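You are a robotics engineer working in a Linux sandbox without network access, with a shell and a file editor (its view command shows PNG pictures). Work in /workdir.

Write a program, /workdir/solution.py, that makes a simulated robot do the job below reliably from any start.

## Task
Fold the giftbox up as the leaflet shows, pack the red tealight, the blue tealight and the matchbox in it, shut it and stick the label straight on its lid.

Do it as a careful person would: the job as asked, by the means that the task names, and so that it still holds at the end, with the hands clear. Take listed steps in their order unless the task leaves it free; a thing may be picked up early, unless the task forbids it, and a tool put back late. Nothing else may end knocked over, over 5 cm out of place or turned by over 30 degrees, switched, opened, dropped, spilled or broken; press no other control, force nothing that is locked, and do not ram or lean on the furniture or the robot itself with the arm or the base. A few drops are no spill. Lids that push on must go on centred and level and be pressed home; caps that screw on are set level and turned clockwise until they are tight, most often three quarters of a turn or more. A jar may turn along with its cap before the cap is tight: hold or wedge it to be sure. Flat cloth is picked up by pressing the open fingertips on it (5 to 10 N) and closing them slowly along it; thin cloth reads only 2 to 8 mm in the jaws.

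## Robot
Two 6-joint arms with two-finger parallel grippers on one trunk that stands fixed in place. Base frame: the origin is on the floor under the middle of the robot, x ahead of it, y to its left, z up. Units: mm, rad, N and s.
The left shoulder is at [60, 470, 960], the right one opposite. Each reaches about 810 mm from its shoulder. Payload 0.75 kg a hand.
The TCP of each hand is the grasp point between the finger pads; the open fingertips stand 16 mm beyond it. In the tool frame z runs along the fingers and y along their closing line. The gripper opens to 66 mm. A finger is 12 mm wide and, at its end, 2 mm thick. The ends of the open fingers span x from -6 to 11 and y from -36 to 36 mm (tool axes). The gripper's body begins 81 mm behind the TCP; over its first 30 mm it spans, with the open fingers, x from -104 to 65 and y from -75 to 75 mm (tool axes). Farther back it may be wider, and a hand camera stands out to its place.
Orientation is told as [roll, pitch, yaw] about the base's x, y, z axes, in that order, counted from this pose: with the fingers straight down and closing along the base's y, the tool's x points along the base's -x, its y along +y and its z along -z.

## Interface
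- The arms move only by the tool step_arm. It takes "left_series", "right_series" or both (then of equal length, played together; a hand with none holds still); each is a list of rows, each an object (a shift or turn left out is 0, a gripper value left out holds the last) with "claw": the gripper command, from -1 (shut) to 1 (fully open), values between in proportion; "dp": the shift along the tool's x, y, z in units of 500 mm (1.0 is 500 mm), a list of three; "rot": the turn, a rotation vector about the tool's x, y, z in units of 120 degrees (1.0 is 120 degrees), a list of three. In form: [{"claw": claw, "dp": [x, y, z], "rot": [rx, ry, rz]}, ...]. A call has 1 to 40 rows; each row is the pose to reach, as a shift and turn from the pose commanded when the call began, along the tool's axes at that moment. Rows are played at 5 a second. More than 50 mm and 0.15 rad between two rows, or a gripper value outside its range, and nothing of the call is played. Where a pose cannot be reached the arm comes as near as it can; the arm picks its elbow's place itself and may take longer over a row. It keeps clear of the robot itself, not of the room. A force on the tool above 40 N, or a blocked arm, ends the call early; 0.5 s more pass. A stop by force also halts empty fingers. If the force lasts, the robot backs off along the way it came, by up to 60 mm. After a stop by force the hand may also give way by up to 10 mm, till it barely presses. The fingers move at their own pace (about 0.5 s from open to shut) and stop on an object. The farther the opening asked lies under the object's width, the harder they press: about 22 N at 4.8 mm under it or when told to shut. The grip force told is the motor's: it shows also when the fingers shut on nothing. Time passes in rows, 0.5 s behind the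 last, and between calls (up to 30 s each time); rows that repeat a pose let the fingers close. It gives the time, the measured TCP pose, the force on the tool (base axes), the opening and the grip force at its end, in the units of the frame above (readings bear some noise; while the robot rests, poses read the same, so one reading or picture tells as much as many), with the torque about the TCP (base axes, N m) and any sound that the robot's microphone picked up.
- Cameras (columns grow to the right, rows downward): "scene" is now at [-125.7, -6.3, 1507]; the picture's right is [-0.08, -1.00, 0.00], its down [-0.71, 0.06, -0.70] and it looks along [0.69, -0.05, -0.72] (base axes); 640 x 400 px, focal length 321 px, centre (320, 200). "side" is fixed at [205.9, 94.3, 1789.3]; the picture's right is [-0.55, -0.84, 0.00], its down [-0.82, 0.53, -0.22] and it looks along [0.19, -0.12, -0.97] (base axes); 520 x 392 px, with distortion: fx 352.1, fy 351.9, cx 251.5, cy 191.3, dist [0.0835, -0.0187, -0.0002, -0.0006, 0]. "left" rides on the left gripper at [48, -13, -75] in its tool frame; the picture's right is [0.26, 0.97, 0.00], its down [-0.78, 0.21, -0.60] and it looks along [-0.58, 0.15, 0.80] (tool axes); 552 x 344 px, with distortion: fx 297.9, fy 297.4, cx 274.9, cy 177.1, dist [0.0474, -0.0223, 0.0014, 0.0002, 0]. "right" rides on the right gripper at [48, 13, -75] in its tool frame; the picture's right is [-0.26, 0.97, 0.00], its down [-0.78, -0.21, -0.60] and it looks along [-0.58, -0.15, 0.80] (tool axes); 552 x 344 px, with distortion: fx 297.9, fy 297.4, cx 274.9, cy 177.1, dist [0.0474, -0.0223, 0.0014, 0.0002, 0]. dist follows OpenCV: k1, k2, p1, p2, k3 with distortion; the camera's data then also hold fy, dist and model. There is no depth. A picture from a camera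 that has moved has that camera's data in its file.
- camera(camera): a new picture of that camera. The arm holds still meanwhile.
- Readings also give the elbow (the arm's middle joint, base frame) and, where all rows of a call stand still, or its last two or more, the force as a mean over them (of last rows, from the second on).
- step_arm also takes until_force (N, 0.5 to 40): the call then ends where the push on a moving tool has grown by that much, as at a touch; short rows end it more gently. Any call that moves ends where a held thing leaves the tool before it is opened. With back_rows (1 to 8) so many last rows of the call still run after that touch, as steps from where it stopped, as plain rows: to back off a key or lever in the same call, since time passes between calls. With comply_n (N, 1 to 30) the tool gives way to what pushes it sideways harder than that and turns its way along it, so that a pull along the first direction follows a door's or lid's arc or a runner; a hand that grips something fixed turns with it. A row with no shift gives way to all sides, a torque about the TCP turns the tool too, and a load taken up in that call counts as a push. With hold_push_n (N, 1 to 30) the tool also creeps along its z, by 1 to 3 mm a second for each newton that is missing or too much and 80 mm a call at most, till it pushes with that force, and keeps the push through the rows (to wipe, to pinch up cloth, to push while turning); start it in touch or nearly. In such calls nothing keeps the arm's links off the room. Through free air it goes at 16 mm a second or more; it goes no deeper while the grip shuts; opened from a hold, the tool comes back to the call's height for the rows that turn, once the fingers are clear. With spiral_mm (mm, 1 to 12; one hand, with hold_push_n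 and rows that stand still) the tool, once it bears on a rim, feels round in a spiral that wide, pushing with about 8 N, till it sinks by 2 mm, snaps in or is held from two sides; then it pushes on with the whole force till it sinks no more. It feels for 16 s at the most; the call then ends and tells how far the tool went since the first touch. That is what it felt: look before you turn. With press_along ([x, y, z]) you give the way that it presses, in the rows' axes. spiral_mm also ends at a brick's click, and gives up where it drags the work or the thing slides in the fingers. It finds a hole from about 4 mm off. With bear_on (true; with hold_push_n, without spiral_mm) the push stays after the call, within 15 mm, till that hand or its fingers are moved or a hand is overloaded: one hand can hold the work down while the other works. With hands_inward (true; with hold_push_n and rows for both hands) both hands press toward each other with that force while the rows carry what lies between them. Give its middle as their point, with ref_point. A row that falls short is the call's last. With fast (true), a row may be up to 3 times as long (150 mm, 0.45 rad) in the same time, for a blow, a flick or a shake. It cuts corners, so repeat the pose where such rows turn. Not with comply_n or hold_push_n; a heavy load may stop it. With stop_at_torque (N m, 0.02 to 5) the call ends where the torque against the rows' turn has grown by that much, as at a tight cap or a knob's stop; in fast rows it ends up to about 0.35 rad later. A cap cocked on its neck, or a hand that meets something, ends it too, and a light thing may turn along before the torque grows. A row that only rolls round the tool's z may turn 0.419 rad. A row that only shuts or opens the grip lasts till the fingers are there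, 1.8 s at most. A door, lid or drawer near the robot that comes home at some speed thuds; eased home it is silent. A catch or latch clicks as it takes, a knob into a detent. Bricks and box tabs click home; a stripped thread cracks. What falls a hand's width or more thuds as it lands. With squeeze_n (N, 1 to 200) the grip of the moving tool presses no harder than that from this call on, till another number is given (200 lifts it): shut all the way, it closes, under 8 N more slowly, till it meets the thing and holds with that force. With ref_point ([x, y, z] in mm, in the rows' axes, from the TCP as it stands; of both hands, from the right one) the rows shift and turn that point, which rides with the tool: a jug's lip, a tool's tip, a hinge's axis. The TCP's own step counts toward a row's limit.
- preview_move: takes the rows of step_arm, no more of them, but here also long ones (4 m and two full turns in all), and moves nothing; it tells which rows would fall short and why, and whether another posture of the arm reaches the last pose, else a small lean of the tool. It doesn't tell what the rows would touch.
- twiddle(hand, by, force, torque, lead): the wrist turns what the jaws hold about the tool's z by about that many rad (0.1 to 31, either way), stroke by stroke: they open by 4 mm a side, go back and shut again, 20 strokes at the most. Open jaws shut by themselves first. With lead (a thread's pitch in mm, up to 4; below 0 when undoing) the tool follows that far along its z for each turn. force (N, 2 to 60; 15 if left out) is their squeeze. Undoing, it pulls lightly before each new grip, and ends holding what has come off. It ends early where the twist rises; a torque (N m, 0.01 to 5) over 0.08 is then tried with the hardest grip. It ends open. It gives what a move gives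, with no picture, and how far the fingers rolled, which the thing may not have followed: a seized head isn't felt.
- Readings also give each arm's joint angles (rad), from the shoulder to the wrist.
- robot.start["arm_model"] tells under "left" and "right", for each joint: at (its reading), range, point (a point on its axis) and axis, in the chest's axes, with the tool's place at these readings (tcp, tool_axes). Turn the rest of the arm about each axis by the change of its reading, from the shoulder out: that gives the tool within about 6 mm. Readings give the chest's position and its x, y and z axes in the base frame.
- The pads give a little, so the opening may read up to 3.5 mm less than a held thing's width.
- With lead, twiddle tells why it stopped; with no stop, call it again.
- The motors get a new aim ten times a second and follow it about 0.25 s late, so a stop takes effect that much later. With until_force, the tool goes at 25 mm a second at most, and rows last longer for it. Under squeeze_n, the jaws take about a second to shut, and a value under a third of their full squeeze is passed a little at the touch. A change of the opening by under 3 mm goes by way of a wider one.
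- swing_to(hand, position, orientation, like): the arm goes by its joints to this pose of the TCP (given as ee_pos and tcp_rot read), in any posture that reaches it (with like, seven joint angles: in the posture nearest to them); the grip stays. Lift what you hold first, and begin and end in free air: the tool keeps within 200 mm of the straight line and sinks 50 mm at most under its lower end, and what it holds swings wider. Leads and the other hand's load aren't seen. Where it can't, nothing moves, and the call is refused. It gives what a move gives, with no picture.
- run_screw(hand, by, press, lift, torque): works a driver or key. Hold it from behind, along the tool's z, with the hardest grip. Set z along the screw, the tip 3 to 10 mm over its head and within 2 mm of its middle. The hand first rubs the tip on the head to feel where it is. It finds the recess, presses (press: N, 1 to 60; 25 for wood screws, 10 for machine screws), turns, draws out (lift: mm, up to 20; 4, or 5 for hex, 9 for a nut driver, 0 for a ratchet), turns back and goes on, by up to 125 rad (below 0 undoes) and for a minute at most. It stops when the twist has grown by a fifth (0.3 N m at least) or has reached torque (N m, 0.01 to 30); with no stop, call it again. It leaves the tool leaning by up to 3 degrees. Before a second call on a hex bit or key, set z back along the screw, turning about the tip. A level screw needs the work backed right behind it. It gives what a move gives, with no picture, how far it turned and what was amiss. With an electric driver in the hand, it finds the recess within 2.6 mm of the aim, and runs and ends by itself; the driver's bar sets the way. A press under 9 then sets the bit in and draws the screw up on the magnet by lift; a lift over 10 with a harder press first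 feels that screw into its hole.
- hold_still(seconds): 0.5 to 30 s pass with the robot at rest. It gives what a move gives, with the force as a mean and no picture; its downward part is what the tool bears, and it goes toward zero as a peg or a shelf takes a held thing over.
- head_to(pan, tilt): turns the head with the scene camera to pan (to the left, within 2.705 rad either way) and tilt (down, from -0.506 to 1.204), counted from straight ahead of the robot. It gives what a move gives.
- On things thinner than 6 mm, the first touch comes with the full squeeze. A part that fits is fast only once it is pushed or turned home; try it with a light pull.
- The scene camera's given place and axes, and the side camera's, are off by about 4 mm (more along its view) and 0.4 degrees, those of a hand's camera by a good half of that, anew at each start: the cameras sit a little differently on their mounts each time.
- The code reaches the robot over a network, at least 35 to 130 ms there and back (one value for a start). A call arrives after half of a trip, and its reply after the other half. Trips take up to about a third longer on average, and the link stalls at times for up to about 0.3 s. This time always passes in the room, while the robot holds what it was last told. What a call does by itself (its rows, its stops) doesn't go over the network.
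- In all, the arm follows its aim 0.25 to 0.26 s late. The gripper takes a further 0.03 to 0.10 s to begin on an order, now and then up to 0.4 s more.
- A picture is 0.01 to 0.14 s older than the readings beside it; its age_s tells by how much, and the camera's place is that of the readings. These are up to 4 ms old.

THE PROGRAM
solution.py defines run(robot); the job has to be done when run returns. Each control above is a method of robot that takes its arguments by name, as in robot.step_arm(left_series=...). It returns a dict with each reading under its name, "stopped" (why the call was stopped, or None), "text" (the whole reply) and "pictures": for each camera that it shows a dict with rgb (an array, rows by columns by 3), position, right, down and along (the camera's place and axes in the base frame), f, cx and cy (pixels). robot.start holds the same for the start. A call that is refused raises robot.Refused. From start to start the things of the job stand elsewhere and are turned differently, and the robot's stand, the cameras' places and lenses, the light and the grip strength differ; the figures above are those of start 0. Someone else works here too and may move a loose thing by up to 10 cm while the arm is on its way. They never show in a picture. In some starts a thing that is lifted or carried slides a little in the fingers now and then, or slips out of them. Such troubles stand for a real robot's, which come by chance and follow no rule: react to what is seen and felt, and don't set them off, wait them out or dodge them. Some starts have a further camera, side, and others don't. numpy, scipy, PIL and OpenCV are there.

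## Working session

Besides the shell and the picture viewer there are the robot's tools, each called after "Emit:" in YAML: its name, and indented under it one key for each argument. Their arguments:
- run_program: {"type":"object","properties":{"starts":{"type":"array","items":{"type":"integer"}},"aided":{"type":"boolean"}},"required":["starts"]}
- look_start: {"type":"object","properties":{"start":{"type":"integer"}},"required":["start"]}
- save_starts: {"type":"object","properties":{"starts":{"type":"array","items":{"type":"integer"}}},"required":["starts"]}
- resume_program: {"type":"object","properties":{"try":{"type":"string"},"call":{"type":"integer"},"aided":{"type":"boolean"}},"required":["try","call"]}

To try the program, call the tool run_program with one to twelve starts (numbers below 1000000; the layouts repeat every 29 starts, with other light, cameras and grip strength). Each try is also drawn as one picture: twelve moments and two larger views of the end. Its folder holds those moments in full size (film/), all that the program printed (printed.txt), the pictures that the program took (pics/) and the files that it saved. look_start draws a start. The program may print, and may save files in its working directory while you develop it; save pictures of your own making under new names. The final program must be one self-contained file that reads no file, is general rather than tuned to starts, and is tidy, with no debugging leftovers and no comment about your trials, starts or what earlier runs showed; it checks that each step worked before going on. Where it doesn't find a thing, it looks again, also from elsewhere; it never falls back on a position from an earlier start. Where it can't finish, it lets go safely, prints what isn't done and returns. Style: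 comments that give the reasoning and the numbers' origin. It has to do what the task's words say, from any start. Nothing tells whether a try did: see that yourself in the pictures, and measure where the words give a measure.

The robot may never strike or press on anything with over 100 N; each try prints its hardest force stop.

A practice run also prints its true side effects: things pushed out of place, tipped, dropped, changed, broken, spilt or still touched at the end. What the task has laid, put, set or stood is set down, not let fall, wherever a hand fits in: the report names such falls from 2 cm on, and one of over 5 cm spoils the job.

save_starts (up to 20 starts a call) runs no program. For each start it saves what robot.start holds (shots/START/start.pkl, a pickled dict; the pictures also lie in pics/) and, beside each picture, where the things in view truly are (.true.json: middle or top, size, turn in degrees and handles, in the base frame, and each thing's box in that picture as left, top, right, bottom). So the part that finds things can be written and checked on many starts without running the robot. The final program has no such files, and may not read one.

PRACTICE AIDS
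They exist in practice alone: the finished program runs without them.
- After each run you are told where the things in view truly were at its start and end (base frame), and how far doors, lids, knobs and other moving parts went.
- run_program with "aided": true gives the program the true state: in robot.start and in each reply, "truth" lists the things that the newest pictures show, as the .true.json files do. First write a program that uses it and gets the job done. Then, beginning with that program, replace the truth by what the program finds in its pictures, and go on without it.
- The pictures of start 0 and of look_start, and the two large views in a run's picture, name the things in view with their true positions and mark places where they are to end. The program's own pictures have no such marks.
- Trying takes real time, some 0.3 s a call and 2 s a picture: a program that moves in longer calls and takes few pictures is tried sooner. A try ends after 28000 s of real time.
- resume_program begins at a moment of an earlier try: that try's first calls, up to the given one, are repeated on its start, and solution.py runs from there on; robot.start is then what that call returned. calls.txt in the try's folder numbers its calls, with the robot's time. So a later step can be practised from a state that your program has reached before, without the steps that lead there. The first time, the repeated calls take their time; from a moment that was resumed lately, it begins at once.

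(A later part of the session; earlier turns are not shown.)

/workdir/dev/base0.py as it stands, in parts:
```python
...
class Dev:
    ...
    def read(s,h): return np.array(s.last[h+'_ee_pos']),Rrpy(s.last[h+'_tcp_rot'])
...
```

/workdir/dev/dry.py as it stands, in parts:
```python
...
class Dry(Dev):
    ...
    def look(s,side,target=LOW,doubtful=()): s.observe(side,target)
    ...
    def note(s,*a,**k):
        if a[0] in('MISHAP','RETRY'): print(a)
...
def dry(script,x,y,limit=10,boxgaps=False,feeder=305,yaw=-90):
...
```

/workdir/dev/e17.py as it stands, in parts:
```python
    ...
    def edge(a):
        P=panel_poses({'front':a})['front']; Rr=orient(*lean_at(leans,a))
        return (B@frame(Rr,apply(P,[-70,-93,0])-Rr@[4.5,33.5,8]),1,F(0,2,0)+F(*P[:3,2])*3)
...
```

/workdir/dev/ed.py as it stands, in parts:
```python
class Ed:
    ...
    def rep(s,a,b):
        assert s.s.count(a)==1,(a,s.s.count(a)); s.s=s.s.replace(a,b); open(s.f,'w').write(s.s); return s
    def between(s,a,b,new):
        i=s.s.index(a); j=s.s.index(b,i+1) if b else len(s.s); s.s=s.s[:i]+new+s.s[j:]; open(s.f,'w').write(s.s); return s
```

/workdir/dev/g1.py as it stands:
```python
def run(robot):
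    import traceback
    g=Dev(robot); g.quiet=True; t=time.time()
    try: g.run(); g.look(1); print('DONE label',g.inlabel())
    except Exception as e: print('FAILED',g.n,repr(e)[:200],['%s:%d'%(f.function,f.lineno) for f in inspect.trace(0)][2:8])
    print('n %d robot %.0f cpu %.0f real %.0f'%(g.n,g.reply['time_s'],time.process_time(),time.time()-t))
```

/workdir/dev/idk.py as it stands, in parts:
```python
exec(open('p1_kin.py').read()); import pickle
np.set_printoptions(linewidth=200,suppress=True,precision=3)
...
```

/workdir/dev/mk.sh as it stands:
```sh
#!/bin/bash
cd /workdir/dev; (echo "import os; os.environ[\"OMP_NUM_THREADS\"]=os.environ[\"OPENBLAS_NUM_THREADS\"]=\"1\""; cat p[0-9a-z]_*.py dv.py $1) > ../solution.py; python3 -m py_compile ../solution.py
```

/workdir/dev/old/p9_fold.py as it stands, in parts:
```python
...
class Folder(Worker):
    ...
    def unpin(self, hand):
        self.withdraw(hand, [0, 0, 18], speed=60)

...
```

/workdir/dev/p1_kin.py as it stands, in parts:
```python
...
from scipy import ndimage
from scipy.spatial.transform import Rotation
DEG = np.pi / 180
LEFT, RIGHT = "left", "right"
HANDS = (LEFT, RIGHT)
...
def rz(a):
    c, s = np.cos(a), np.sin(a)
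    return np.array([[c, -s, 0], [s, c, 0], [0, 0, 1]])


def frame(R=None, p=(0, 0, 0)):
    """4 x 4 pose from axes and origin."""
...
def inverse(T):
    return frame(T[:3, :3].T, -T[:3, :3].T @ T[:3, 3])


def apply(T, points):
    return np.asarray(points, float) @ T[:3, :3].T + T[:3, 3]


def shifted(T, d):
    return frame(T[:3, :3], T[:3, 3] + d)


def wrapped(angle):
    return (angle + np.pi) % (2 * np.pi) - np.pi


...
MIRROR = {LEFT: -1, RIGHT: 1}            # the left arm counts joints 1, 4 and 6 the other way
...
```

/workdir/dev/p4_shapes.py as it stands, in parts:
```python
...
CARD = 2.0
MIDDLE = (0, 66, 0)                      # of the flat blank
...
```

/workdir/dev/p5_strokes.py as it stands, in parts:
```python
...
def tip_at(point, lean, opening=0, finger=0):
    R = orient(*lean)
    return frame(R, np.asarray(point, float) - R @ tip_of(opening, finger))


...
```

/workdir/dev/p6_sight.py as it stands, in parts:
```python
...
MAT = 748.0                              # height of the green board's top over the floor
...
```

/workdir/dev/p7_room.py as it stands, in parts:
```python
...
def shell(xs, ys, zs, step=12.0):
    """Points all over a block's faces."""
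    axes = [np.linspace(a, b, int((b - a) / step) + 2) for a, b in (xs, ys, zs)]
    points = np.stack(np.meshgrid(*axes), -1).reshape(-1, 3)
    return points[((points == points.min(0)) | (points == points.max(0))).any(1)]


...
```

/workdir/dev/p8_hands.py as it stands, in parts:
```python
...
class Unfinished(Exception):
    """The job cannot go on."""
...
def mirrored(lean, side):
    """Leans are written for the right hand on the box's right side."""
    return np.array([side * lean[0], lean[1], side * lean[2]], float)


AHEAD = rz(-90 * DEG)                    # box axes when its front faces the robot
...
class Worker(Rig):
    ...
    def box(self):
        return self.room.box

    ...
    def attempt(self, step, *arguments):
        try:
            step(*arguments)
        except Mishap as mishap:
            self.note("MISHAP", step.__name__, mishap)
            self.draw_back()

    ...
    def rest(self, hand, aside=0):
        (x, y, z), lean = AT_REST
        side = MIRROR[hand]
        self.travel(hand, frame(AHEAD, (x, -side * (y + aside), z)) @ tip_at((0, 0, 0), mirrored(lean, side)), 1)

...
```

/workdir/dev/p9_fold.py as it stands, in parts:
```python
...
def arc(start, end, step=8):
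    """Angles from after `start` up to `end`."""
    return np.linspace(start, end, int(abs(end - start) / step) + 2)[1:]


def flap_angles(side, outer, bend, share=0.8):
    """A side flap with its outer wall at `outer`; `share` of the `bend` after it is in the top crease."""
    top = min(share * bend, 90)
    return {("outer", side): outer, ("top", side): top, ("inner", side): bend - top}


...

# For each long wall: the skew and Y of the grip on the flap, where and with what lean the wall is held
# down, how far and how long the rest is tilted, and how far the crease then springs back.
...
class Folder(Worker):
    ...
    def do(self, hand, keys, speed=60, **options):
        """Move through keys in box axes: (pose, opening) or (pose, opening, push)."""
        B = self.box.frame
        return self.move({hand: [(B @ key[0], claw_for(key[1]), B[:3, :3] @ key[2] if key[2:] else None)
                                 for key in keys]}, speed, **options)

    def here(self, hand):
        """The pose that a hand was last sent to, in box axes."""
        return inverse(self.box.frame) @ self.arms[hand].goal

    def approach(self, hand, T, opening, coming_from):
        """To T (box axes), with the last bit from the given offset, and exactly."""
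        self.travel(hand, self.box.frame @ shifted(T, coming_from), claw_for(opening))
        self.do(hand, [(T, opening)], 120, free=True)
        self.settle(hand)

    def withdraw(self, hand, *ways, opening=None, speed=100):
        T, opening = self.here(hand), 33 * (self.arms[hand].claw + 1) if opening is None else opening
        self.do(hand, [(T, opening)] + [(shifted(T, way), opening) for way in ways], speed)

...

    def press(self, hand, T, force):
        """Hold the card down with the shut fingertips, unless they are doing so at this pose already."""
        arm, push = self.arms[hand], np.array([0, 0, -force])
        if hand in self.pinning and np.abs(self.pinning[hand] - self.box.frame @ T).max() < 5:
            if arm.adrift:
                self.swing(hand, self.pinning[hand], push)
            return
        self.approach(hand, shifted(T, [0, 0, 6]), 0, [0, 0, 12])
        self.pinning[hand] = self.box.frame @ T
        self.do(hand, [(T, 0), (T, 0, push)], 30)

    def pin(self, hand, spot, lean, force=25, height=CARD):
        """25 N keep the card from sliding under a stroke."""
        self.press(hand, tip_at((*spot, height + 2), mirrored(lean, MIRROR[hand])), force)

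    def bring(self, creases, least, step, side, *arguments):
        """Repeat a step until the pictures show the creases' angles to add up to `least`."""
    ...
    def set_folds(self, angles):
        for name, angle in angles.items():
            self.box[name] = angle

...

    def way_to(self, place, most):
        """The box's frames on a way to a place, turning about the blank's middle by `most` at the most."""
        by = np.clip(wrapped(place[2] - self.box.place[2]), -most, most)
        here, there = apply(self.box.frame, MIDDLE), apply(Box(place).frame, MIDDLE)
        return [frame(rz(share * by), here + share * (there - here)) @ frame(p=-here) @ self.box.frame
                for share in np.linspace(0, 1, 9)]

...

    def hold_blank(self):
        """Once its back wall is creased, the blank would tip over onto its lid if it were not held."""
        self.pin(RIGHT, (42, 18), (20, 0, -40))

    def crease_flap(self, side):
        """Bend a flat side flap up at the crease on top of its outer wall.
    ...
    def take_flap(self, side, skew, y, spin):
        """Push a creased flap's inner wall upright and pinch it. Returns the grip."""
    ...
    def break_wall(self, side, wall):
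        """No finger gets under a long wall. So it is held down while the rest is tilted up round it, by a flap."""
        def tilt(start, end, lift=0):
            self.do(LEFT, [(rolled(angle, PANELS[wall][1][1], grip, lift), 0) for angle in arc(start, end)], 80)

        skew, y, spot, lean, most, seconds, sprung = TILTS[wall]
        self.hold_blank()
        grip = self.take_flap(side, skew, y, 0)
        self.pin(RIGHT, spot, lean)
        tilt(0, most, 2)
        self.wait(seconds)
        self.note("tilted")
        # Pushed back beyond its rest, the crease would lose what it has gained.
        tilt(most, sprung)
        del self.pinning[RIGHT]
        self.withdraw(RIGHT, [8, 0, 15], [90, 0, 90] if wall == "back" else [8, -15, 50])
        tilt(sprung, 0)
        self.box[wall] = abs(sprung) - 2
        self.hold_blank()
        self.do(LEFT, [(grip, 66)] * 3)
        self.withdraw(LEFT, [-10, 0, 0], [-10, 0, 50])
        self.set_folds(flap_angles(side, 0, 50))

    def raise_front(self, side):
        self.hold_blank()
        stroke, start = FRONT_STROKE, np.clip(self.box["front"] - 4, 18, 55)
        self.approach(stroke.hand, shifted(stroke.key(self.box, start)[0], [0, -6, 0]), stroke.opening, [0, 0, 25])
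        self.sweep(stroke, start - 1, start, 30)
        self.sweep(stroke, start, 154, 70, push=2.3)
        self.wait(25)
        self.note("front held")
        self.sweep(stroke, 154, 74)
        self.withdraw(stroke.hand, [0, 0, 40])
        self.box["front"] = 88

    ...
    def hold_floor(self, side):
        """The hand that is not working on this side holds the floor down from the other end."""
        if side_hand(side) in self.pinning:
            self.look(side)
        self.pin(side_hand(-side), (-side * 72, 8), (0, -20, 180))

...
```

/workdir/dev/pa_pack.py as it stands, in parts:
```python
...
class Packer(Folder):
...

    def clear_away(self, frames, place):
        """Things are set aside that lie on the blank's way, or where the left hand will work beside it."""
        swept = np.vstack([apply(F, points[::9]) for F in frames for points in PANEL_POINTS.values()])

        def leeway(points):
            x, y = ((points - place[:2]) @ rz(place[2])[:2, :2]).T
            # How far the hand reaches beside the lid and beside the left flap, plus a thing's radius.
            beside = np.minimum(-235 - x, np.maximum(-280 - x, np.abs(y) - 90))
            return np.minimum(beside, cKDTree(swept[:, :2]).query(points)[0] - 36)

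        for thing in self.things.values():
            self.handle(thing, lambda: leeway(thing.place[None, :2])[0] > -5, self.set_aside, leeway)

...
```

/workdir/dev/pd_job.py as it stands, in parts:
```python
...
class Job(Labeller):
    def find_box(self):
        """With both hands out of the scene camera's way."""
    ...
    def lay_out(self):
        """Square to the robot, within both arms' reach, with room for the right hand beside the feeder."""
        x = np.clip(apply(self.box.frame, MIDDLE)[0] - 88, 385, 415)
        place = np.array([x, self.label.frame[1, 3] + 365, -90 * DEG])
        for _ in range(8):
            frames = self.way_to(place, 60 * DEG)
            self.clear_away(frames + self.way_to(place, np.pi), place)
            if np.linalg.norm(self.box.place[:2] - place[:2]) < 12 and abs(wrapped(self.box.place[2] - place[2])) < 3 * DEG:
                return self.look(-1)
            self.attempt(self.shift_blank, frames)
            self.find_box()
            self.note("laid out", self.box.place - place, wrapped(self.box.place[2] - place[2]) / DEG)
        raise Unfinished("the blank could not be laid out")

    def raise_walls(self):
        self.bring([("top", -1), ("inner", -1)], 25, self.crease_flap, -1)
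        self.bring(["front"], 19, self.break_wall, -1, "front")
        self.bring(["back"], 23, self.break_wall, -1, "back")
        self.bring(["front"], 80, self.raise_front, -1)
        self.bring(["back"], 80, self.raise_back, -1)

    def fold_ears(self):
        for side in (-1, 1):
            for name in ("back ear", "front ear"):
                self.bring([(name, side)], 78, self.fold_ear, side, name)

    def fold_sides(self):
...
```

```bash
cd /workdir/dev; cat > /tmp/e.py <<'EOF'
exec(open('ed.py').read())
E=Ed('p9_fold.py')
E.between('    def way_to(','    def hold_blank(','''    def turn_blank(self, by):
        """Held at its middle, the flat blank is pushed round anticlockwise by an edge on the left hand's side."""
        B = self.box.frame
        centre = apply(B, MIDDLE)

        def bearing(edge):
            # The left hand reaches from 55 to 147 degrees left of ahead, as seen from the middle.
            x, y, _ = apply(B, edge[0]) - centre
            return (np.arctan2(y, x) - 55 * DEG) % (2 * np.pi)

        def square(point, lean):
            return inverse(B) @ frame(AHEAD, point) @ tip_at((0, 0, 0), lean)

        def pusher(angle, off, z=1):
            spot = apply(B, np.add(point, np.multiply(off, outward)) + [0, 0, z])
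            return square(centre + rz(angle * DEG) @ (spot - centre), (-15, 0, 0))

        point, outward = edge = min(PUSHED_EDGES, key=bearing)
        by = min(by, 92 * DEG - bearing(edge)) / DEG
        self.press(RIGHT, square(centre + [0, 0, CARD + 2], (25, 0, 0)), 12)
        self.approach(LEFT, pusher(0, 12, 8), 0, [0, 0, 20])
        self.do(LEFT, [(pusher(0, 12), 0)] + [(pusher(angle, 3), 0, [0, 0, -6]) for angle in (0, *arc(0, by, 5))], 70)
        self.note("turned")
        self.do(LEFT, [(pusher(by, 10), 0), (pusher(by, 12, 30), 0)])

    def drag_blank(self, place):
        """The left flap, bent up and pinched, is the handle by which the blank is moved and tilted."""
        self.pin(RIGHT, (20, 0), (25, 0, 0))
        grip = self.take_flap(-1, -15, 15, 0)
        self.unpin(RIGHT)
        self.box.place[:] = place
        self.do(LEFT, [(grip, 0)], 50)
        self.note("dragged")
        self.release_blank()

    def release_blank(self):
        self.hold_blank()
        self.do(LEFT, [(self.here(LEFT), 66)] * 3)
        self.withdraw(LEFT, [-10, 0, 0], [-10, 0, 50])
        self.set_folds(flap_angles(-1, 0, 42))

''')
E.between('''        self.hold_blank()
        self.do(LEFT, [(grip, 66)] * 3)''','    def raise_front','''        self.release_blank()

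''')
E.rep('''# For each long wall:''','''# Edges of the flat blank by which it can be pushed round anticlockwise: a point and the way outward.
PUSHED_EDGES = (((196, -42, 0), (0, -1, 0)), ((95, -93, 0), (0, -1, 0)), ((-155.5, -64, 0), (-1, 0, 0)),
                ((-196, 42, 0), (0, 1, 0)), ((-70, 225, 0), (0, 1, 0)), ((147, 150, 0), (1, 0, 0)))
# For each long wall:''')
E.rep('def press(self, hand, T, force):','def press(self, hand, T, force, opening=0):')
E.rep('Hold the card down with the shut fingertips,','Hold the card down with the fingertips,')
E.rep('shifted(T, [0, 0, 6]), 0, [0, 0, 12])\n        self.pinning','shifted(T, [0, 0, 6]), opening, [0, 0, 12])\n        self.pinning')
E.rep('[(T, 0), (T, 0, push)]','[(T, opening), (T, opening, push)]')
E.rep('force=25, height=CARD):','force=25, height=CARD, opening=0):')
E.rep('mirrored(lean, MIRROR[hand])), force)','mirrored(lean, MIRROR[hand])), force, opening)')
E.rep('''from the other end."""''','''from the other end.

        Fingertips set apart keep the box from turning.
        """''')
E.rep('(-side * 72, 8), (0, -20, 180))','(-side * 70, 8), (0, -20, 180), opening=28)')
E=Ed('pa_pack.py')
E.between('    def clear_away(','        for thing in self.things.values():\n            self.handle','''    def clear_away(self, places, turning):
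        """Things are set aside that lie where the blank will be, or the left hand beside it."""
        def leeway(points):
            x, y = np.array([(points - place[:2]) @ rz(place[2])[:2, :2] for place in places]).transpose(2, 0, 1)
            # How far the hand reaches beside the lid and beside the left flap, plus a thing's radius.
            beside = np.minimum(-235 - x, np.maximum(-280 - x, np.abs(y) - 90)).min(0)
            round_middle = np.linalg.norm(points - apply(self.box.frame, MIDDLE)[:2], axis=1) - 275
            return np.minimum(beside, round_middle) if turning else beside

''')
Ed('p1_kin.py').rep('import ConvexHull, cKDTree','import ConvexHull')
E=Ed('pd_job.py')
E.between('''        for _ in range(8):
            frames''','''        self.bring(["front"], 19''','''
        def misplaced():
            off = self.box.place - place
            return max(np.linalg.norm(off[:2]) / 12, abs(wrapped(off[2])) / (3 * DEG))

        for _ in range(7):
            if abs(wrapped(place[2] - self.box.place[2])) < 25 * DEG:
                break
            self.clear_away([place], True)
            self.attempt(self.turn_blank, (place[2] - self.box.place[2]) % (2 * np.pi))
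            self.find_box()
        else:
            raise Unfinished("the blank could not be turned round")
        self.clear_away([self.box.place, place], False)
        self.look(-1)
        self.bring([("top", -1), ("inner", -1)], 25, self.crease_flap, -1)
        for n in range(3):
            if misplaced() > 1:
                self.attempt(self.drag_blank, place)
                self.look(-1)
                self.note("RETRY drag" if misplaced() > 1 else "ok drag", self.box.place - place, wrapped(self.box.place[2] - place[2]) / DEG)
        if misplaced() > 3:
            raise Unfinished("the blank could not be drawn into reach")

    def raise_walls(self):
''')
E.rep("78, self.fold_ear","73, self.fold_ear")
EOF
python3 /tmp/e.py; cat > t.py <<'EOF'
exec(open('/workdir/dev/dry.py').read())
def script(g):
    g.room.solids['feeder']=apply(frame(AHEAD,(443,-305,MAT)),np.vstack([shell((-60,60),(-7,111),(0,75)),shell((-38,38),(-31,0),(70,77))]))
    for yaw in(98,170,203,250):
        c=np.array([444,-22]); g.box.place[:]=*(c-rz(yaw*DEG)[:2,:2]@[0,66]),yaw*DEG
        g.turn_blank((270-yaw)*DEG); [g.rest(h,190) for h in HANDS]
dry(script,510,-13)
def script(g):
    g.look(-1); g.crease_flap(-1); g.look(-1); g.drag_blank(np.array([385,60,-90*DEG])); g.look(-1)
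dry(script,287,65,yaw=-105); dry(script,289,-100)
def script(g):
    g.heard='click'; g.set_folds({'front':90,'back':90,**flap_angles(-1,0,42)})
    g.fold_ears(); g.fold_sides()
dry(script,385,10)
EOF
python3 t.py; ./mk.sh g1.py
```

```text
(510, -13) time 112 cpu 24 turn_blank:187 l deck 3; turn_blank:189 l deck 4
(287, 65) time 87 cpu 4 
(289, -100) time 88 cpu 4 
(385, 10) time 434 cpu 22 fold_ear:336 r feeder 8
```

```bash
cd /workdir/dev; sed -i 's/from 55 to 147 degrees/from 50 to 142 degrees/; s/- 55 \* DEG) % (2/- 50 * DEG) % (2/' p9_fold.py; cat > t.py <<'EOF'
exec(open('/workdir/dev/dry.py').read())
def script(g):
    g.room.solids['feeder']=apply(frame(AHEAD,(443,-305,MAT)),np.vstack([shell((-60,60),(-7,111),(0,75)),shell((-38,38),(-31,0),(70,77))]))
    for yaw in(98,80,170,192,250):
        c=np.array([444,-22]); g.box.place[:]=*(c-rz(yaw*DEG)[:2,:2]@[0,66]),yaw*DEG
        g.turn_blank((270-yaw)*DEG); [g.rest(h,190) for h in HANDS]
dry(script,510,-13)
EOF
python3 t.py; ./mk.sh g1.py
```

```text
(510, -13) time 144 cpu 34 turn_blank:186 l strain -7; turn_blank:187 l strain -7
```

```bash
cd /workdir/dev; sed -i 's/from 50 to 142 degrees/from 53 to 144 degrees/; s/- 50 \* DEG) % (2/- 53 * DEG) % (2/; s/min(by, 92 \* DEG - bearing/min(by, 91 * DEG - bearing/; s/(spot - centre), (-15, 0, 0))/(spot - centre), (-21, 0, 0))/' p9_fold.py; sed -i 's/for yaw in(98,80,170,192,250)/for yaw in(98,83,170,195,250)/' t.py; python3 t.py; ./mk.sh g1.py
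```

```text
(510, -13) time 144 cpu 33 turn_blank:186 l strain 3; turn_blank:187 l strain 3
```

Emit:
run_program:
  starts: [0,5,6,14,16,25,8,12,1,18,28,24]
  aided: true

```text
start 0: the program ran to its end; ended at 428 s after 202 calls; force stops 0; side effects: none; picture: runs/098_start0/film.png
truly, at the start (base frame, mm): giftbox middle [510.0, -13.0, 749.0], turned 98.0 degrees; red tealight middle [577.0, 289.0, 759.0], turned -107.0 degrees; giftbox inside top [506.0, -13.0, 750.0], turned 98.0 degrees; blue tealight middle [284.0, 236.0, 759.0], turned 162.0 degrees; matchbox middle [451.0, 372.0, 756.0], turned -134.0 degrees; label middle [443.0, -305.0, 823.0], turned -90.0 degrees; giftbox tuck flap middle [309.0, -41.0, 749.0], turned to -0.0 degrees (shut 90.0, open 0.0); giftbox lid middle [373.0, -32.0, 749.0], turned to -0.0 degrees (shut 90.0, open 0.0); giftbox right inner wall middle [484.0, 176.0, 749.0], turned to -0.0 degrees (shut 90.0, open 0.0); giftbox right wall top middle [487.0, 151.0, 749.0], turned to -0.0 degrees (shut 90.0, open 0.0); giftbox right back ear middle [425.0, 109.0, 749.0], turned to 0.0 degrees (shut 90.0, open 0.0); giftbox right lid wing middle [355.0, 91.0, 749.0], turned to 0.0 degrees (shut 90.0, open 0.0); giftbox right outer wall middle [491.0, 125.0, 749.0], turned to 0.0 degrees (shut 90.0, open 0.0); giftbox back wall middle [441.0, -22.0, 749.0], turned to -0.0 degrees (shut 90.0, open 0.0); giftbox left lid wing middle [389.0, -155.0, 749.0], turned to 0.0 degrees (shut 90.0, open 0.0); green project board middle [454.0, 0.0, 744.0], turned -90.0 degrees
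truly, at the end (base frame, mm): giftbox middle [429.0, 13.0, 749.0], turned -165.0 degrees; red tealight middle [500.0, 313.0, 759.0], turned -108.0 degrees; giftbox inside top [430.0, 9.0, 750.0], turned -165.0 degrees; blue tealight middle [303.0, 355.0, 759.0], turned 162.0 degrees; matchbox middle [451.0, 373.0, 756.0], turned -134.0 degrees; label middle [444.0, -304.0, 823.0], turned -90.0 degrees; label feeder middle [496.0, -304.0, 785.0], turned -90.0 degrees; giftbox right lid wing middle [346.0, -155.0, 749.0], turned to 0.5 degrees (shut 90.0, open 0.0); giftbox tuck flap middle [483.0, -183.0, 749.0], turned to -0.0 degrees (shut 90.0, open 0.0)
truly, parts that move: giftbox tuck flap turns from 90 (shut) to 0 (open) degrees: -0 at the start, -0 to -0 on the way, -0 at the end; giftbox lid turns from 90 (shut) to 0 (open) degrees: -0 at the start, -0 to 0.1 on the way, 0 at the end; giftbox right inner wall turns from 90 (shut) to 0 (open) degrees: -0 at the start, -0 to 1 on the way, 0.9 at the end; giftbox right wall top turns from 90 (shut) to 0 (open) degrees: -0 at the start, -0 to 0.8 on the way, 0.8 at the end; giftbox right back ear turns from 90 (shut) to 0 (open) degrees: 0 at the start, 0 to 0.4 on the way, 0.4 at the end; giftbox right lid wing turns from 90 (shut) to 0 (open) degrees: 0 at the start, 0 to 0.6 on the way, 0.5 at the end; giftbox right outer wall turns from 90 (shut) to 0 (open) degrees: 0 at the start, 0 to 0.3 on the way, 0.1 at the end; giftbox back wall turns from 90 (shut) to 0 (open) degrees: -0 at the start, -0 to 1.9 on the way, 0.4 at the end
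FAILED 202 Unfinished('the blank could not be turned round') ['lay_out:1989']
n 202 robot 428 cpu 64 real 899

start 5: the program ran to its end; ended at 1370 s after 657 calls; force stops 0; side effects: none; picture: runs/098_start5/film.png
truly, at the start (base frame, mm): giftbox middle [437.0, 17.0, 749.0], turned -91.0 degrees; red tealight middle [632.0, 395.0, 759.0], turned 90.0 degrees; giftbox inside top [441.0, 17.0, 750.0], turned -91.0 degrees; blue tealight middle [630.0, 223.0, 759.0], turned -165.0 degrees; matchbox middle [428.0, 375.0, 756.0], turned -52.0 degrees; label middle [487.0, -289.0, 823.0], turned -91.0 degrees; giftbox right front ear middle [367.0, -115.0, 749.0], turned to -0.0 degrees (shut 90.0, open 0.0); giftbox front wall middle [368.0, 18.0, 749.0], turned to 0.0 degrees (shut 90.0, open 0.0); giftbox right outer wall middle [435.0, -123.0, 749.0], turned to 0.0 degrees (shut 90.0, open 0.0); giftbox right wall top middle [434.0, -148.0, 749.0], turned to -0.0 degrees (shut 90.0, open 0.0); giftbox right inner wall middle [434.0, -174.0, 749.0], turned to -0.0 degrees (shut 90.0, open 0.0); giftbox left inner wall middle [439.0, 207.0, 749.0], turned to -0.0 degrees (shut 90.0, open 0.0); giftbox left wall top middle [439.0, 182.0, 749.0], turned to -0.0 degrees (shut 90.0, open 0.0); giftbox left outer wall middle [439.0, 156.0, 749.0], turned to 0.0 degrees (shut 90.0, open 0.0); giftbox left front ear middle [371.0, 151.0, 749.0], turned to -0.0 degrees (shut 90.0, open 0.0); giftbox right back ear middle [503.0, -117.0, 749.0], turned to 0.0 degrees (shut 90.0, open 0.0)
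truly, at the end (base frame, mm): giftbox middle [436.0, 78.0, 749.0], turned -90.0 degrees; red tealight middle [437.0, 135.0, 761.0], turned 47.0 degrees; giftbox inside top [440.0, 78.0, 750.0], turned -90.0 degrees; blue tealight middle [438.0, 21.0, 761.0], turned 165.0 degrees; matchbox middle [439.0, 79.0, 758.0], turned 179.0 degrees; label middle [434.0, 58.0, 795.0], turned -88.0 degrees; giftbox right wall top middle [436.0, -36.0, 796.0], turned to 92.2 degrees (shut 90.0, open 0.0); giftbox right outer wall middle [436.0, -38.0, 773.0], turned to 89.4 degrees (shut 90.0, open 0.0); giftbox right lid wing middle [436.0, -28.0, 777.0], turned to 94.2 degrees (shut 90.0, open 0.0); giftbox right inner wall middle [436.0, -33.0, 773.0], turned to 86.9 degrees (shut 90.0, open 0.0); giftbox right front ear middle [407.0, -36.0, 773.0], turned to 89.3 degrees (shut 90.0, open 0.0); giftbox right back ear middle [462.0, -36.0, 770.0], turned to 89.4 degrees (shut 90.0, open 0.0); label feeder middle [540.0, -289.0, 785.0], turned -91.0 degrees; green project board middle [503.0, 16.0, 744.0], turned -91.0 degrees; giftbox left wall top middle [436.0, 192.0, 796.0], turned to 88.2 degrees (shut 90.0, open 0.0); giftbox lid middle [436.0, 78.0, 794.0], turned to 91.5 degrees (shut 90.0, open 0.0)
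truly, parts that move: giftbox right front ear turns from 90 (shut) to 0 (open) degrees: -0 at the start, -27.8 to 149.8 on the way, 89.3 at the end; giftbox front wall turns from 90 (shut) to 0 (open) degrees: 0 at the start, 0 to 148.6 on the way, 83.5 at the end; giftbox right outer wall turns from 90 (shut) to 0 (open) degrees: 0 at the start, 0 to 90.5 on the way, 89.4 at the end; giftbox right wall top turns from 90 (shut) to 0 (open) degrees: -0 at the start, -0.7 to 97.5 on the way, 92.2 at the end; giftbox right inner wall turns from 90 (shut) to 0 (open) degrees: -0 at the start, -0 to 106.6 on the way, 86.9 at the end; giftbox left inner wall turns from 90 (shut) to 0 (open) degrees: -0 at the start, -0 to 106 on the way, 90.9 at the end; giftbox left wall top turns from 90 (shut) to 0 (open) degrees: -0 at the start, -0 to 89.2 on the way, 88.2 at the end; giftbox left outer wall turns from 90 (shut) to 0 (open) degrees: 0 at the start, -2.9 to 90.5 on the way, 89.4 at the end
249 FAR t554 l e[-0.6  1.3 -0.5] F[-1 -4  0] o66.0 | box off [ 2.4  7.9 -3. ] t0
440 SLID matchbox [-21.4   0.1  56.1] tilt 0 t934 l e[-1.3 -0.1 -1. ] F[1 0 1] o34.9 | 
441 MISHAP pack stopped in row 3 (left hand): the held thing left the tool; the commanded pose is now the measured one t935 l e[0. 0. 0.] F[1 1 2] o27.6 | 
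540 RETRY fold_tuck -1 [31] t1109 l e[ 0.9  0.3 -1.2] F[-2 -5 -2] o66.1 | 
558 RETRY fold_tuck -1 [38] t1153 l e[-1.4  1.1 -1.9] F[-1 -5 -1] o66.0 | 
DONE label [20. -2. 47.] yaw 2.0 tilt 3 size [75.0, 62.0, 0.0]
n 657 robot 1370 cpu 58 real 2787

start 6: the program ran to its end; ended at 752 s after 318 calls; force stops 0; side effects: giftbox is still touched; picture: runs/098_start6/film.png
truly, at the start (base frame, mm): giftbox middle [289.0, 0.0, 749.0], turned -90.0 degrees; red tealight middle [374.0, 352.0, 759.0], turned 93.0 degrees; giftbox inside top [293.0, 0.0, 750.0], turned -90.0 degrees; blue tealight middle [518.0, 350.0, 759.0], turned -97.0 degrees; matchbox middle [477.0, 219.0, 756.0], turned 118.0 degrees; label middle [343.0, -305.0, 823.0], turned -90.0 degrees; giftbox left inner wall middle [289.0, 190.0, 749.0], turned to -0.0 degrees (shut 90.0, open 0.0); giftbox left wall top middle [289.0, 165.0, 749.0], turned to -0.0 degrees (shut 90.0, open 0.0); giftbox left back ear middle [357.0, 133.0, 749.0], turned to 0.0 degrees (shut 90.0, open 0.0); giftbox left outer wall middle [289.0, 139.0, 749.0], turned to 0.0 degrees (shut 90.0, open 0.0); giftbox left lid wing middle [428.0, 124.0, 749.0], turned to 0.0 degrees (shut 90.0, open 0.0); giftbox front wall middle [220.0, 0.0, 749.0], turned to 0.0 degrees (shut 90.0, open 0.0); giftbox left front ear middle [221.0, 133.0, 749.0], turned to -0.0 degrees (shut 90.0, open 0.0); giftbox back wall middle [359.0, 0.0, 749.0], turned to -0.0 degrees (shut 90.0, open 0.0); green project board middle [354.0, 0.0, 744.0], turned -90.0 degrees; giftbox right outer wall middle [289.0, -139.0, 749.0], turned to 0.0 degrees (shut 90.0, open 0.0)
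truly, at the end (base frame, mm): giftbox middle [381.0, 54.0, 749.0], turned -94.0 degrees; red tealight middle [375.0, 352.0, 759.0], turned 93.0 degrees; giftbox inside top [385.0, 54.0, 750.0], turned -94.0 degrees; blue tealight middle [519.0, 350.0, 759.0], turned -97.0 degrees; matchbox middle [283.0, 351.0, 756.0], turned 118.0 degrees; label middle [344.0, -305.0, 823.0], turned -90.0 degrees; giftbox left front ear middle [359.0, 173.0, 774.0], turned to 78.9 degrees (shut 90.0, open 0.0); giftbox left back ear middle [420.0, 167.0, 774.0], turned to 84.4 degrees (shut 90.0, open 0.0); giftbox left outer wall middle [391.0, 193.0, 750.0], turned to 1.4 degrees (shut 90.0, open 0.0); giftbox front wall middle [331.0, 58.0, 772.0], turned to 79.2 degrees (shut 90.0, open 0.0); giftbox back wall middle [431.0, 50.0, 772.0], turned to 80.5 degrees (shut 90.0, open 0.0); giftbox left wall top middle [393.0, 218.0, 751.0], turned to 31.4 degrees (shut 90.0, open 0.0); giftbox left lid wing middle [452.0, 173.0, 841.0], turned to 0.1 degrees (shut 90.0, open 0.0); giftbox left inner wall middle [395.0, 237.0, 768.0], turned to 8.7 degrees (shut 90.0, open 0.0); giftbox lid middle [442.0, 49.0, 840.0], turned to -0.2 degrees (shut 90.0, open 0.0); green project board middle [355.0, 0.0, 744.0], turned -90.0 degrees
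truly, parts that move: giftbox left inner wall turns from 90 (shut) to 0 (open) degrees: -0 at the start, -0 to 22.3 on the way, 8.7 at the end; giftbox left wall top turns from 90 (shut) to 0 (open) degrees: -0 at the start, -0 to 60.1 on the way, 31.4 at the end; giftbox left back ear turns from 90 (shut) to 0 (open) degrees: 0 at the start, -28.1 to 145.6 on the way, 84.4 at the end; giftbox left outer wall turns from 90 (shut) to 0 (open) degrees: 0 at the start, -2.7 to 18.5 on the way, 1.4 at the end; giftbox left lid wing turns from 90 (shut) to 0 (open) degrees: 0 at the start, 0 to 0.1 on the way, 0.1 at the end; giftbox front wall turns from 90 (shut) to 0 (open) degrees: 0 at the start, 0 to 152.6 on the way, 79.2 at the end; giftbox left front ear turns from 90 (shut) to 0 (open) degrees: -0 at the start, -41.3 to 106.8 on the way, 78.9 at the end; giftbox back wall turns from 90 (shut) to 0 (open) degrees: -0 at the start, -0.1 to 152.6 on the way, 80.5 at the end
241 FAR t547 l e[-0.2  0.3 -2.2] F[-3 -4 -1] o66.0 | box off [ 6.  9. -4.] t0
290 RETRY crease_flap 1 [0, 0] t678 r e[-0.2 -0.3  1.7] F[-4  5 -1] o65.9 | 
304 RETRY crease_flap 1 [0, 0] t715 r e[-1.3  1.2 -0.1] F[-4  3 -1] o65.3 | 
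318 RETRY crease_flap 1 [0, 0] t752 r e[-0.1  0.1  0. ] F[-3  3 -1] o66.0 | 
FAILED 318 Unfinished("the card does not stay folded at [('top', 1), ('inner', 1)]") ['fold_sides:2013', 'bring:1370']
n 318 robot 752 cpu 29 real 1752

start 14: the program ran to its end; ended at 1395 s after 679 calls; force stops 0; side effects: none; picture: runs/098_start14/film.png
truly, at the start (base frame, mm): giftbox middle [287.0, 65.0, 749.0], turned -105.0 degrees; red tealight middle [536.0, 338.0, 757.0], turned -25.0 degrees; giftbox inside top [291.0, 64.0, 750.0], turned -105.0 degrees; blue tealight middle [445.0, 347.0, 759.0], turned -152.0 degrees; matchbox middle [358.0, 328.0, 756.0], turned 118.0 degrees; label middle [343.0, -305.0, 823.0], turned -90.0 degrees; giftbox right outer wall middle [252.0, -70.0, 749.0], turned to 0.0 degrees (shut 90.0, open 0.0); giftbox right back ear middle [319.0, -81.0, 749.0], turned to 0.0 degrees (shut 90.0, open 0.0); giftbox right wall top middle [245.0, -95.0, 749.0], turned to -0.0 degrees (shut 90.0, open 0.0); green project board middle [354.0, 0.0, 744.0], turned -90.0 degrees; giftbox back wall middle [354.0, 47.0, 749.0], turned to -0.0 degrees (shut 90.0, open 0.0); giftbox front wall middle [220.0, 82.0, 749.0], turned to 0.0 degrees (shut 90.0, open 0.0); giftbox right inner wall middle [239.0, -119.0, 749.0], turned to -0.0 degrees (shut 90.0, open 0.0); giftbox right lid wing middle [390.0, -91.0, 749.0], turned to 0.0 degrees (shut 90.0, open 0.0); giftbox lid middle [420.0, 30.0, 749.0], turned to -0.0 degrees (shut 90.0, open 0.0); giftbox tuck flap middle [484.0, 14.0, 749.0], turned to -0.0 degrees (shut 90.0, open 0.0)
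truly, at the end (base frame, mm): giftbox middle [410.0, 66.0, 749.0], turned -92.0 degrees; red tealight middle [414.0, 123.0, 761.0], turned -55.0 degrees; giftbox inside top [414.0, 66.0, 750.0], turned -92.0 degrees; blue tealight middle [410.0, 11.0, 761.0], turned -169.0 degrees; matchbox middle [412.0, 69.0, 758.0], turned 179.0 degrees; label middle [406.0, 48.0, 795.0], turned -92.0 degrees; giftbox right wall top middle [407.0, -48.0, 796.0], turned to 92.1 degrees (shut 90.0, open 0.0); giftbox right outer wall middle [407.0, -50.0, 773.0], turned to 89.4 degrees (shut 90.0, open 0.0); giftbox right inner wall middle [407.0, -45.0, 773.0], turned to 87.0 degrees (shut 90.0, open 0.0); giftbox right lid wing middle [406.0, -40.0, 777.0], turned to 96.3 degrees (shut 90.0, open 0.0); giftbox right front ear middle [378.0, -47.0, 773.0], turned to 89.4 degrees (shut 90.0, open 0.0); label feeder middle [397.0, -303.0, 785.0], turned -90.0 degrees; green project board middle [356.0, 2.0, 744.0], turned -90.0 degrees; giftbox lid middle [410.0, 66.0, 794.0], turned to 91.0 degrees (shut 90.0, open 0.0); giftbox left wall top middle [413.0, 180.0, 796.0], turned to 88.4 degrees (shut 90.0, open 0.0); giftbox left front ear middle [384.0, 180.0, 773.0], turned to 89.3 degrees (shut 90.0, open 0.0)
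truly, parts that move: giftbox right outer wall turns from 90 (shut) to 0 (open) degrees: 0 at the start, -0.1 to 90.5 on the way, 89.4 at the end; giftbox right back ear turns from 90 (shut) to 0 (open) degrees: 0 at the start, -27.6 to 144.9 on the way, 90 at the end; giftbox right wall top turns from 90 (shut) to 0 (open) degrees: -0 at the start, -0.6 to 93.3 on the way, 92.1 at the end; giftbox back wall turns from 90 (shut) to 0 (open) degrees: -0 at the start, -0.1 to 152.2 on the way, 91.6 at the end; giftbox front wall turns from 90 (shut) to 0 (open) degrees: 0 at the start, 0 to 149.1 on the way, 83.7 at the end; giftbox right inner wall turns from 90 (shut) to 0 (open) degrees: -0 at the start, -0 to 100.5 on the way, 87 at the end; giftbox right lid wing turns from 90 (shut) to 0 (open) degrees: 0 at the start, 0 to 163.3 on the way, 96.3 at the end; giftbox lid turns from 90 (shut) to 0 (open) degrees: -0 at the start, -2.5 to 91 on the way, 91 at the end
261 FAR t569 l e[-0.1  1.   0.6] F[-1 -4  0] o65.9 | box off [ 3.3  7.9 -4. ] t0
432 RETRY lock_side -1 [50, 57, 45] t925 l e[-0.2 -0.1  0.2] F[-1 -5  0] o65.9 | 
DONE label [18.1 -3.4 47. ] yaw 0.0 tilt 3 size [75.0, 62.0, 0.0]
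n 679 robot 1395 cpu 63 real 2969

start 16: the program ran to its end; ended at 1376 s after 665 calls; force stops 0; side effects: none; picture: runs/098_start16/film.png
truly, at the start (base frame, mm): giftbox middle [320.0, -92.0, 749.0], turned -102.0 degrees; red tealight middle [361.0, 321.0, 759.0], turned 112.0 degrees; giftbox inside top [324.0, -93.0, 750.0], turned -102.0 degrees; blue tealight middle [534.0, 323.0, 759.0], turned 129.0 degrees; matchbox middle [505.0, 139.0, 756.0], turned 100.0 degrees; label middle [393.0, -355.0, 823.0], turned -90.0 degrees; giftbox left inner wall middle [359.0, 94.0, 749.0], turned to -0.0 degrees (shut 90.0, open 0.0); giftbox left wall top middle [354.0, 70.0, 749.0], turned to -0.0 degrees (shut 90.0, open 0.0); giftbox back wall middle [388.0, -106.0, 749.0], turned to -0.0 degrees (shut 90.0, open 0.0); giftbox front wall middle [252.0, -78.0, 749.0], turned to 0.0 degrees (shut 90.0, open 0.0); giftbox left outer wall middle [349.0, 45.0, 749.0], turned to 0.0 degrees (shut 90.0, open 0.0); giftbox left front ear middle [281.0, 52.0, 749.0], turned to -0.0 degrees (shut 90.0, open 0.0); green project board middle [404.0, -50.0, 744.0], turned -90.0 degrees; giftbox right outer wall middle [291.0, -229.0, 749.0], turned to 0.0 degrees (shut 90.0, open 0.0); giftbox lid middle [455.0, -120.0, 749.0], turned to -0.0 degrees (shut 90.0, open 0.0); giftbox right back ear middle [359.0, -236.0, 749.0], turned to 0.0 degrees (shut 90.0, open 0.0)
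truly, at the end (base frame, mm): giftbox middle [404.0, 15.0, 749.0], turned -92.0 degrees; red tealight middle [410.0, 71.0, 761.0], turned 32.0 degrees; giftbox inside top [408.0, 15.0, 750.0], turned -92.0 degrees; blue tealight middle [403.0, -42.0, 761.0], turned 98.0 degrees; matchbox middle [405.0, 18.0, 758.0], turned 178.0 degrees; label middle [402.0, -5.0, 795.0], turned -91.0 degrees; giftbox right wall top middle [401.0, -99.0, 796.0], turned to 92.1 degrees (shut 90.0, open 0.0); giftbox right outer wall middle [401.0, -101.0, 773.0], turned to 89.4 degrees (shut 90.0, open 0.0); giftbox right inner wall middle [401.0, -96.0, 773.0], turned to 87.0 degrees (shut 90.0, open 0.0); giftbox right lid wing middle [401.0, -91.0, 777.0], turned to 97.2 degrees (shut 90.0, open 0.0); giftbox right front ear middle [372.0, -98.0, 773.0], turned to 89.3 degrees (shut 90.0, open 0.0); giftbox right back ear middle [427.0, -100.0, 770.0], turned to 89.4 degrees (shut 90.0, open 0.0); label feeder middle [447.0, -354.0, 785.0], turned -90.0 degrees; green project board middle [406.0, -49.0, 744.0], turned -90.0 degrees; giftbox lid middle [404.0, 15.0, 794.0], turned to 91.3 degrees (shut 90.0, open 0.0); giftbox tuck flap middle [360.0, 16.0, 771.0], turned to 88.0 degrees (shut 90.0, open 0.0)
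truly, parts that move: giftbox left inner wall turns from 90 (shut) to 0 (open) degrees: -0 at the start, -0 to 107.7 on the way, 91.5 at the end; giftbox left wall top turns from 90 (shut) to 0 (open) degrees: -0 at the start, -0 to 88.4 on the way, 87.6 at the end; giftbox back wall turns from 90 (shut) to 0 (open) degrees: -0 at the start, -0.1 to 152.1 on the way, 91.3 at the end; giftbox front wall turns from 90 (shut) to 0 (open) degrees: 0 at the start, 0 to 147.6 on the way, 83.6 at the end; giftbox left outer wall turns from 90 (shut) to 0 (open) degrees: 0 at the start, -1.9 to 90.5 on the way, 89.4 at the end; giftbox left front ear turns from 90 (shut) to 0 (open) degrees: -0 at the start, -24.5 to 157.1 on the way, 89.4 at the end; giftbox right outer wall turns from 90 (shut) to 0 (open) degrees: 0 at the start, -0.1 to 90.5 on the way, 89.4 at the end; giftbox lid turns from 90 (shut) to 0 (open) degrees: -0 at the start, -2.1 to 91.3 on the way, 91.3 at the end
480 SLID red tealight [-1.8  0.9  4.5] tilt 1 t998 l e[-0.9 -1.  -2.1] F[0 0 1] o53.0 | 
565 RETRY fold_tuck -1 [32] t1156 l e[-1.3  1.1 -1.5] F[-1 -5 -1] o65.9 | 
DONE label [20.1 -1.3 47. ] yaw 1.0 tilt 3 size [75.0, 62.0, 0.0]
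n 665 robot 1376 cpu 59 real 2754

start 25: the program ran to its end; ended at 1251 s after 683 calls; force stops 1, the hardest at 49 N; side effects: none; picture: runs/098_start25/film.png
truly, at the start (base frame, mm): giftbox middle [332.0, -121.0, 749.0], turned -90.0 degrees; red tealight middle [548.0, 210.0, 759.0], turned 76.0 degrees; giftbox inside top [336.0, -121.0, 750.0], turned -90.0 degrees; blue tealight middle [297.0, 175.0, 759.0], turned -157.0 degrees; matchbox middle [544.0, 84.0, 756.0], turned 142.0 degrees; label middle [386.0, -426.0, 823.0], turned -90.0 degrees; giftbox right back ear middle [400.0, -253.0, 749.0], turned to 0.0 degrees (shut 90.0, open 0.0); giftbox right lid wing middle [471.0, -245.0, 749.0], turned to 0.0 degrees (shut 90.0, open 0.0); label feeder middle [438.0, -426.0, 785.0], turned -90.0 degrees; giftbox right wall top middle [332.0, -286.0, 749.0], turned to -0.0 degrees (shut 90.0, open 0.0); giftbox right outer wall middle [332.0, -260.0, 749.0], turned to 0.0 degrees (shut 90.0, open 0.0); giftbox right inner wall middle [332.0, -311.0, 749.0], turned to -0.0 degrees (shut 90.0, open 0.0); giftbox back wall middle [401.0, -121.0, 749.0], turned to -0.0 degrees (shut 90.0, open 0.0); giftbox right front ear middle [264.0, -254.0, 749.0], turned to -0.0 degrees (shut 90.0, open 0.0); giftbox lid middle [470.0, -121.0, 749.0], turned to -0.0 degrees (shut 90.0, open 0.0); green project board middle [397.0, -121.0, 744.0], turned -90.0 degrees
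truly, at the end (base frame, mm): giftbox middle [400.0, -62.0, 749.0], turned -96.0 degrees; red tealight middle [408.0, -8.0, 761.0], turned 69.0 degrees; giftbox inside top [403.0, -63.0, 750.0], turned -96.0 degrees; blue tealight middle [297.0, 182.0, 759.0], turned -158.0 degrees; matchbox middle [401.0, -68.0, 758.0], turned -8.0 degrees; label middle [388.0, -425.0, 823.0], turned -90.0 degrees; giftbox right lid wing middle [431.0, -191.0, 842.0], turned to 0.8 degrees (shut 90.0, open 0.0); giftbox right wall top middle [387.0, -175.0, 796.0], turned to 89.6 degrees (shut 90.0, open 0.0); giftbox right outer wall middle [387.0, -178.0, 773.0], turned to 89.4 degrees (shut 90.0, open 0.0); giftbox left wall top middle [416.0, 96.0, 762.0], turned to 146.8 degrees (shut 90.0, open 0.0); giftbox right inner wall middle [388.0, -173.0, 773.0], turned to 89.6 degrees (shut 90.0, open 0.0); giftbox right back ear middle [414.0, -178.0, 771.0], turned to 89.4 degrees (shut 90.0, open 0.0); giftbox right front ear middle [361.0, -172.0, 771.0], turned to 89.3 degrees (shut 90.0, open 0.0); giftbox left front ear middle [383.0, 46.0, 771.0], turned to 111.7 degrees (shut 90.0, open 0.0); giftbox left outer wall middle [414.0, 76.0, 755.0], turned to 14.8 degrees (shut 90.0, open 0.0); giftbox left inner wall middle [414.0, 71.0, 757.0], turned to 32.1 degrees (shut 90.0, open 0.0)
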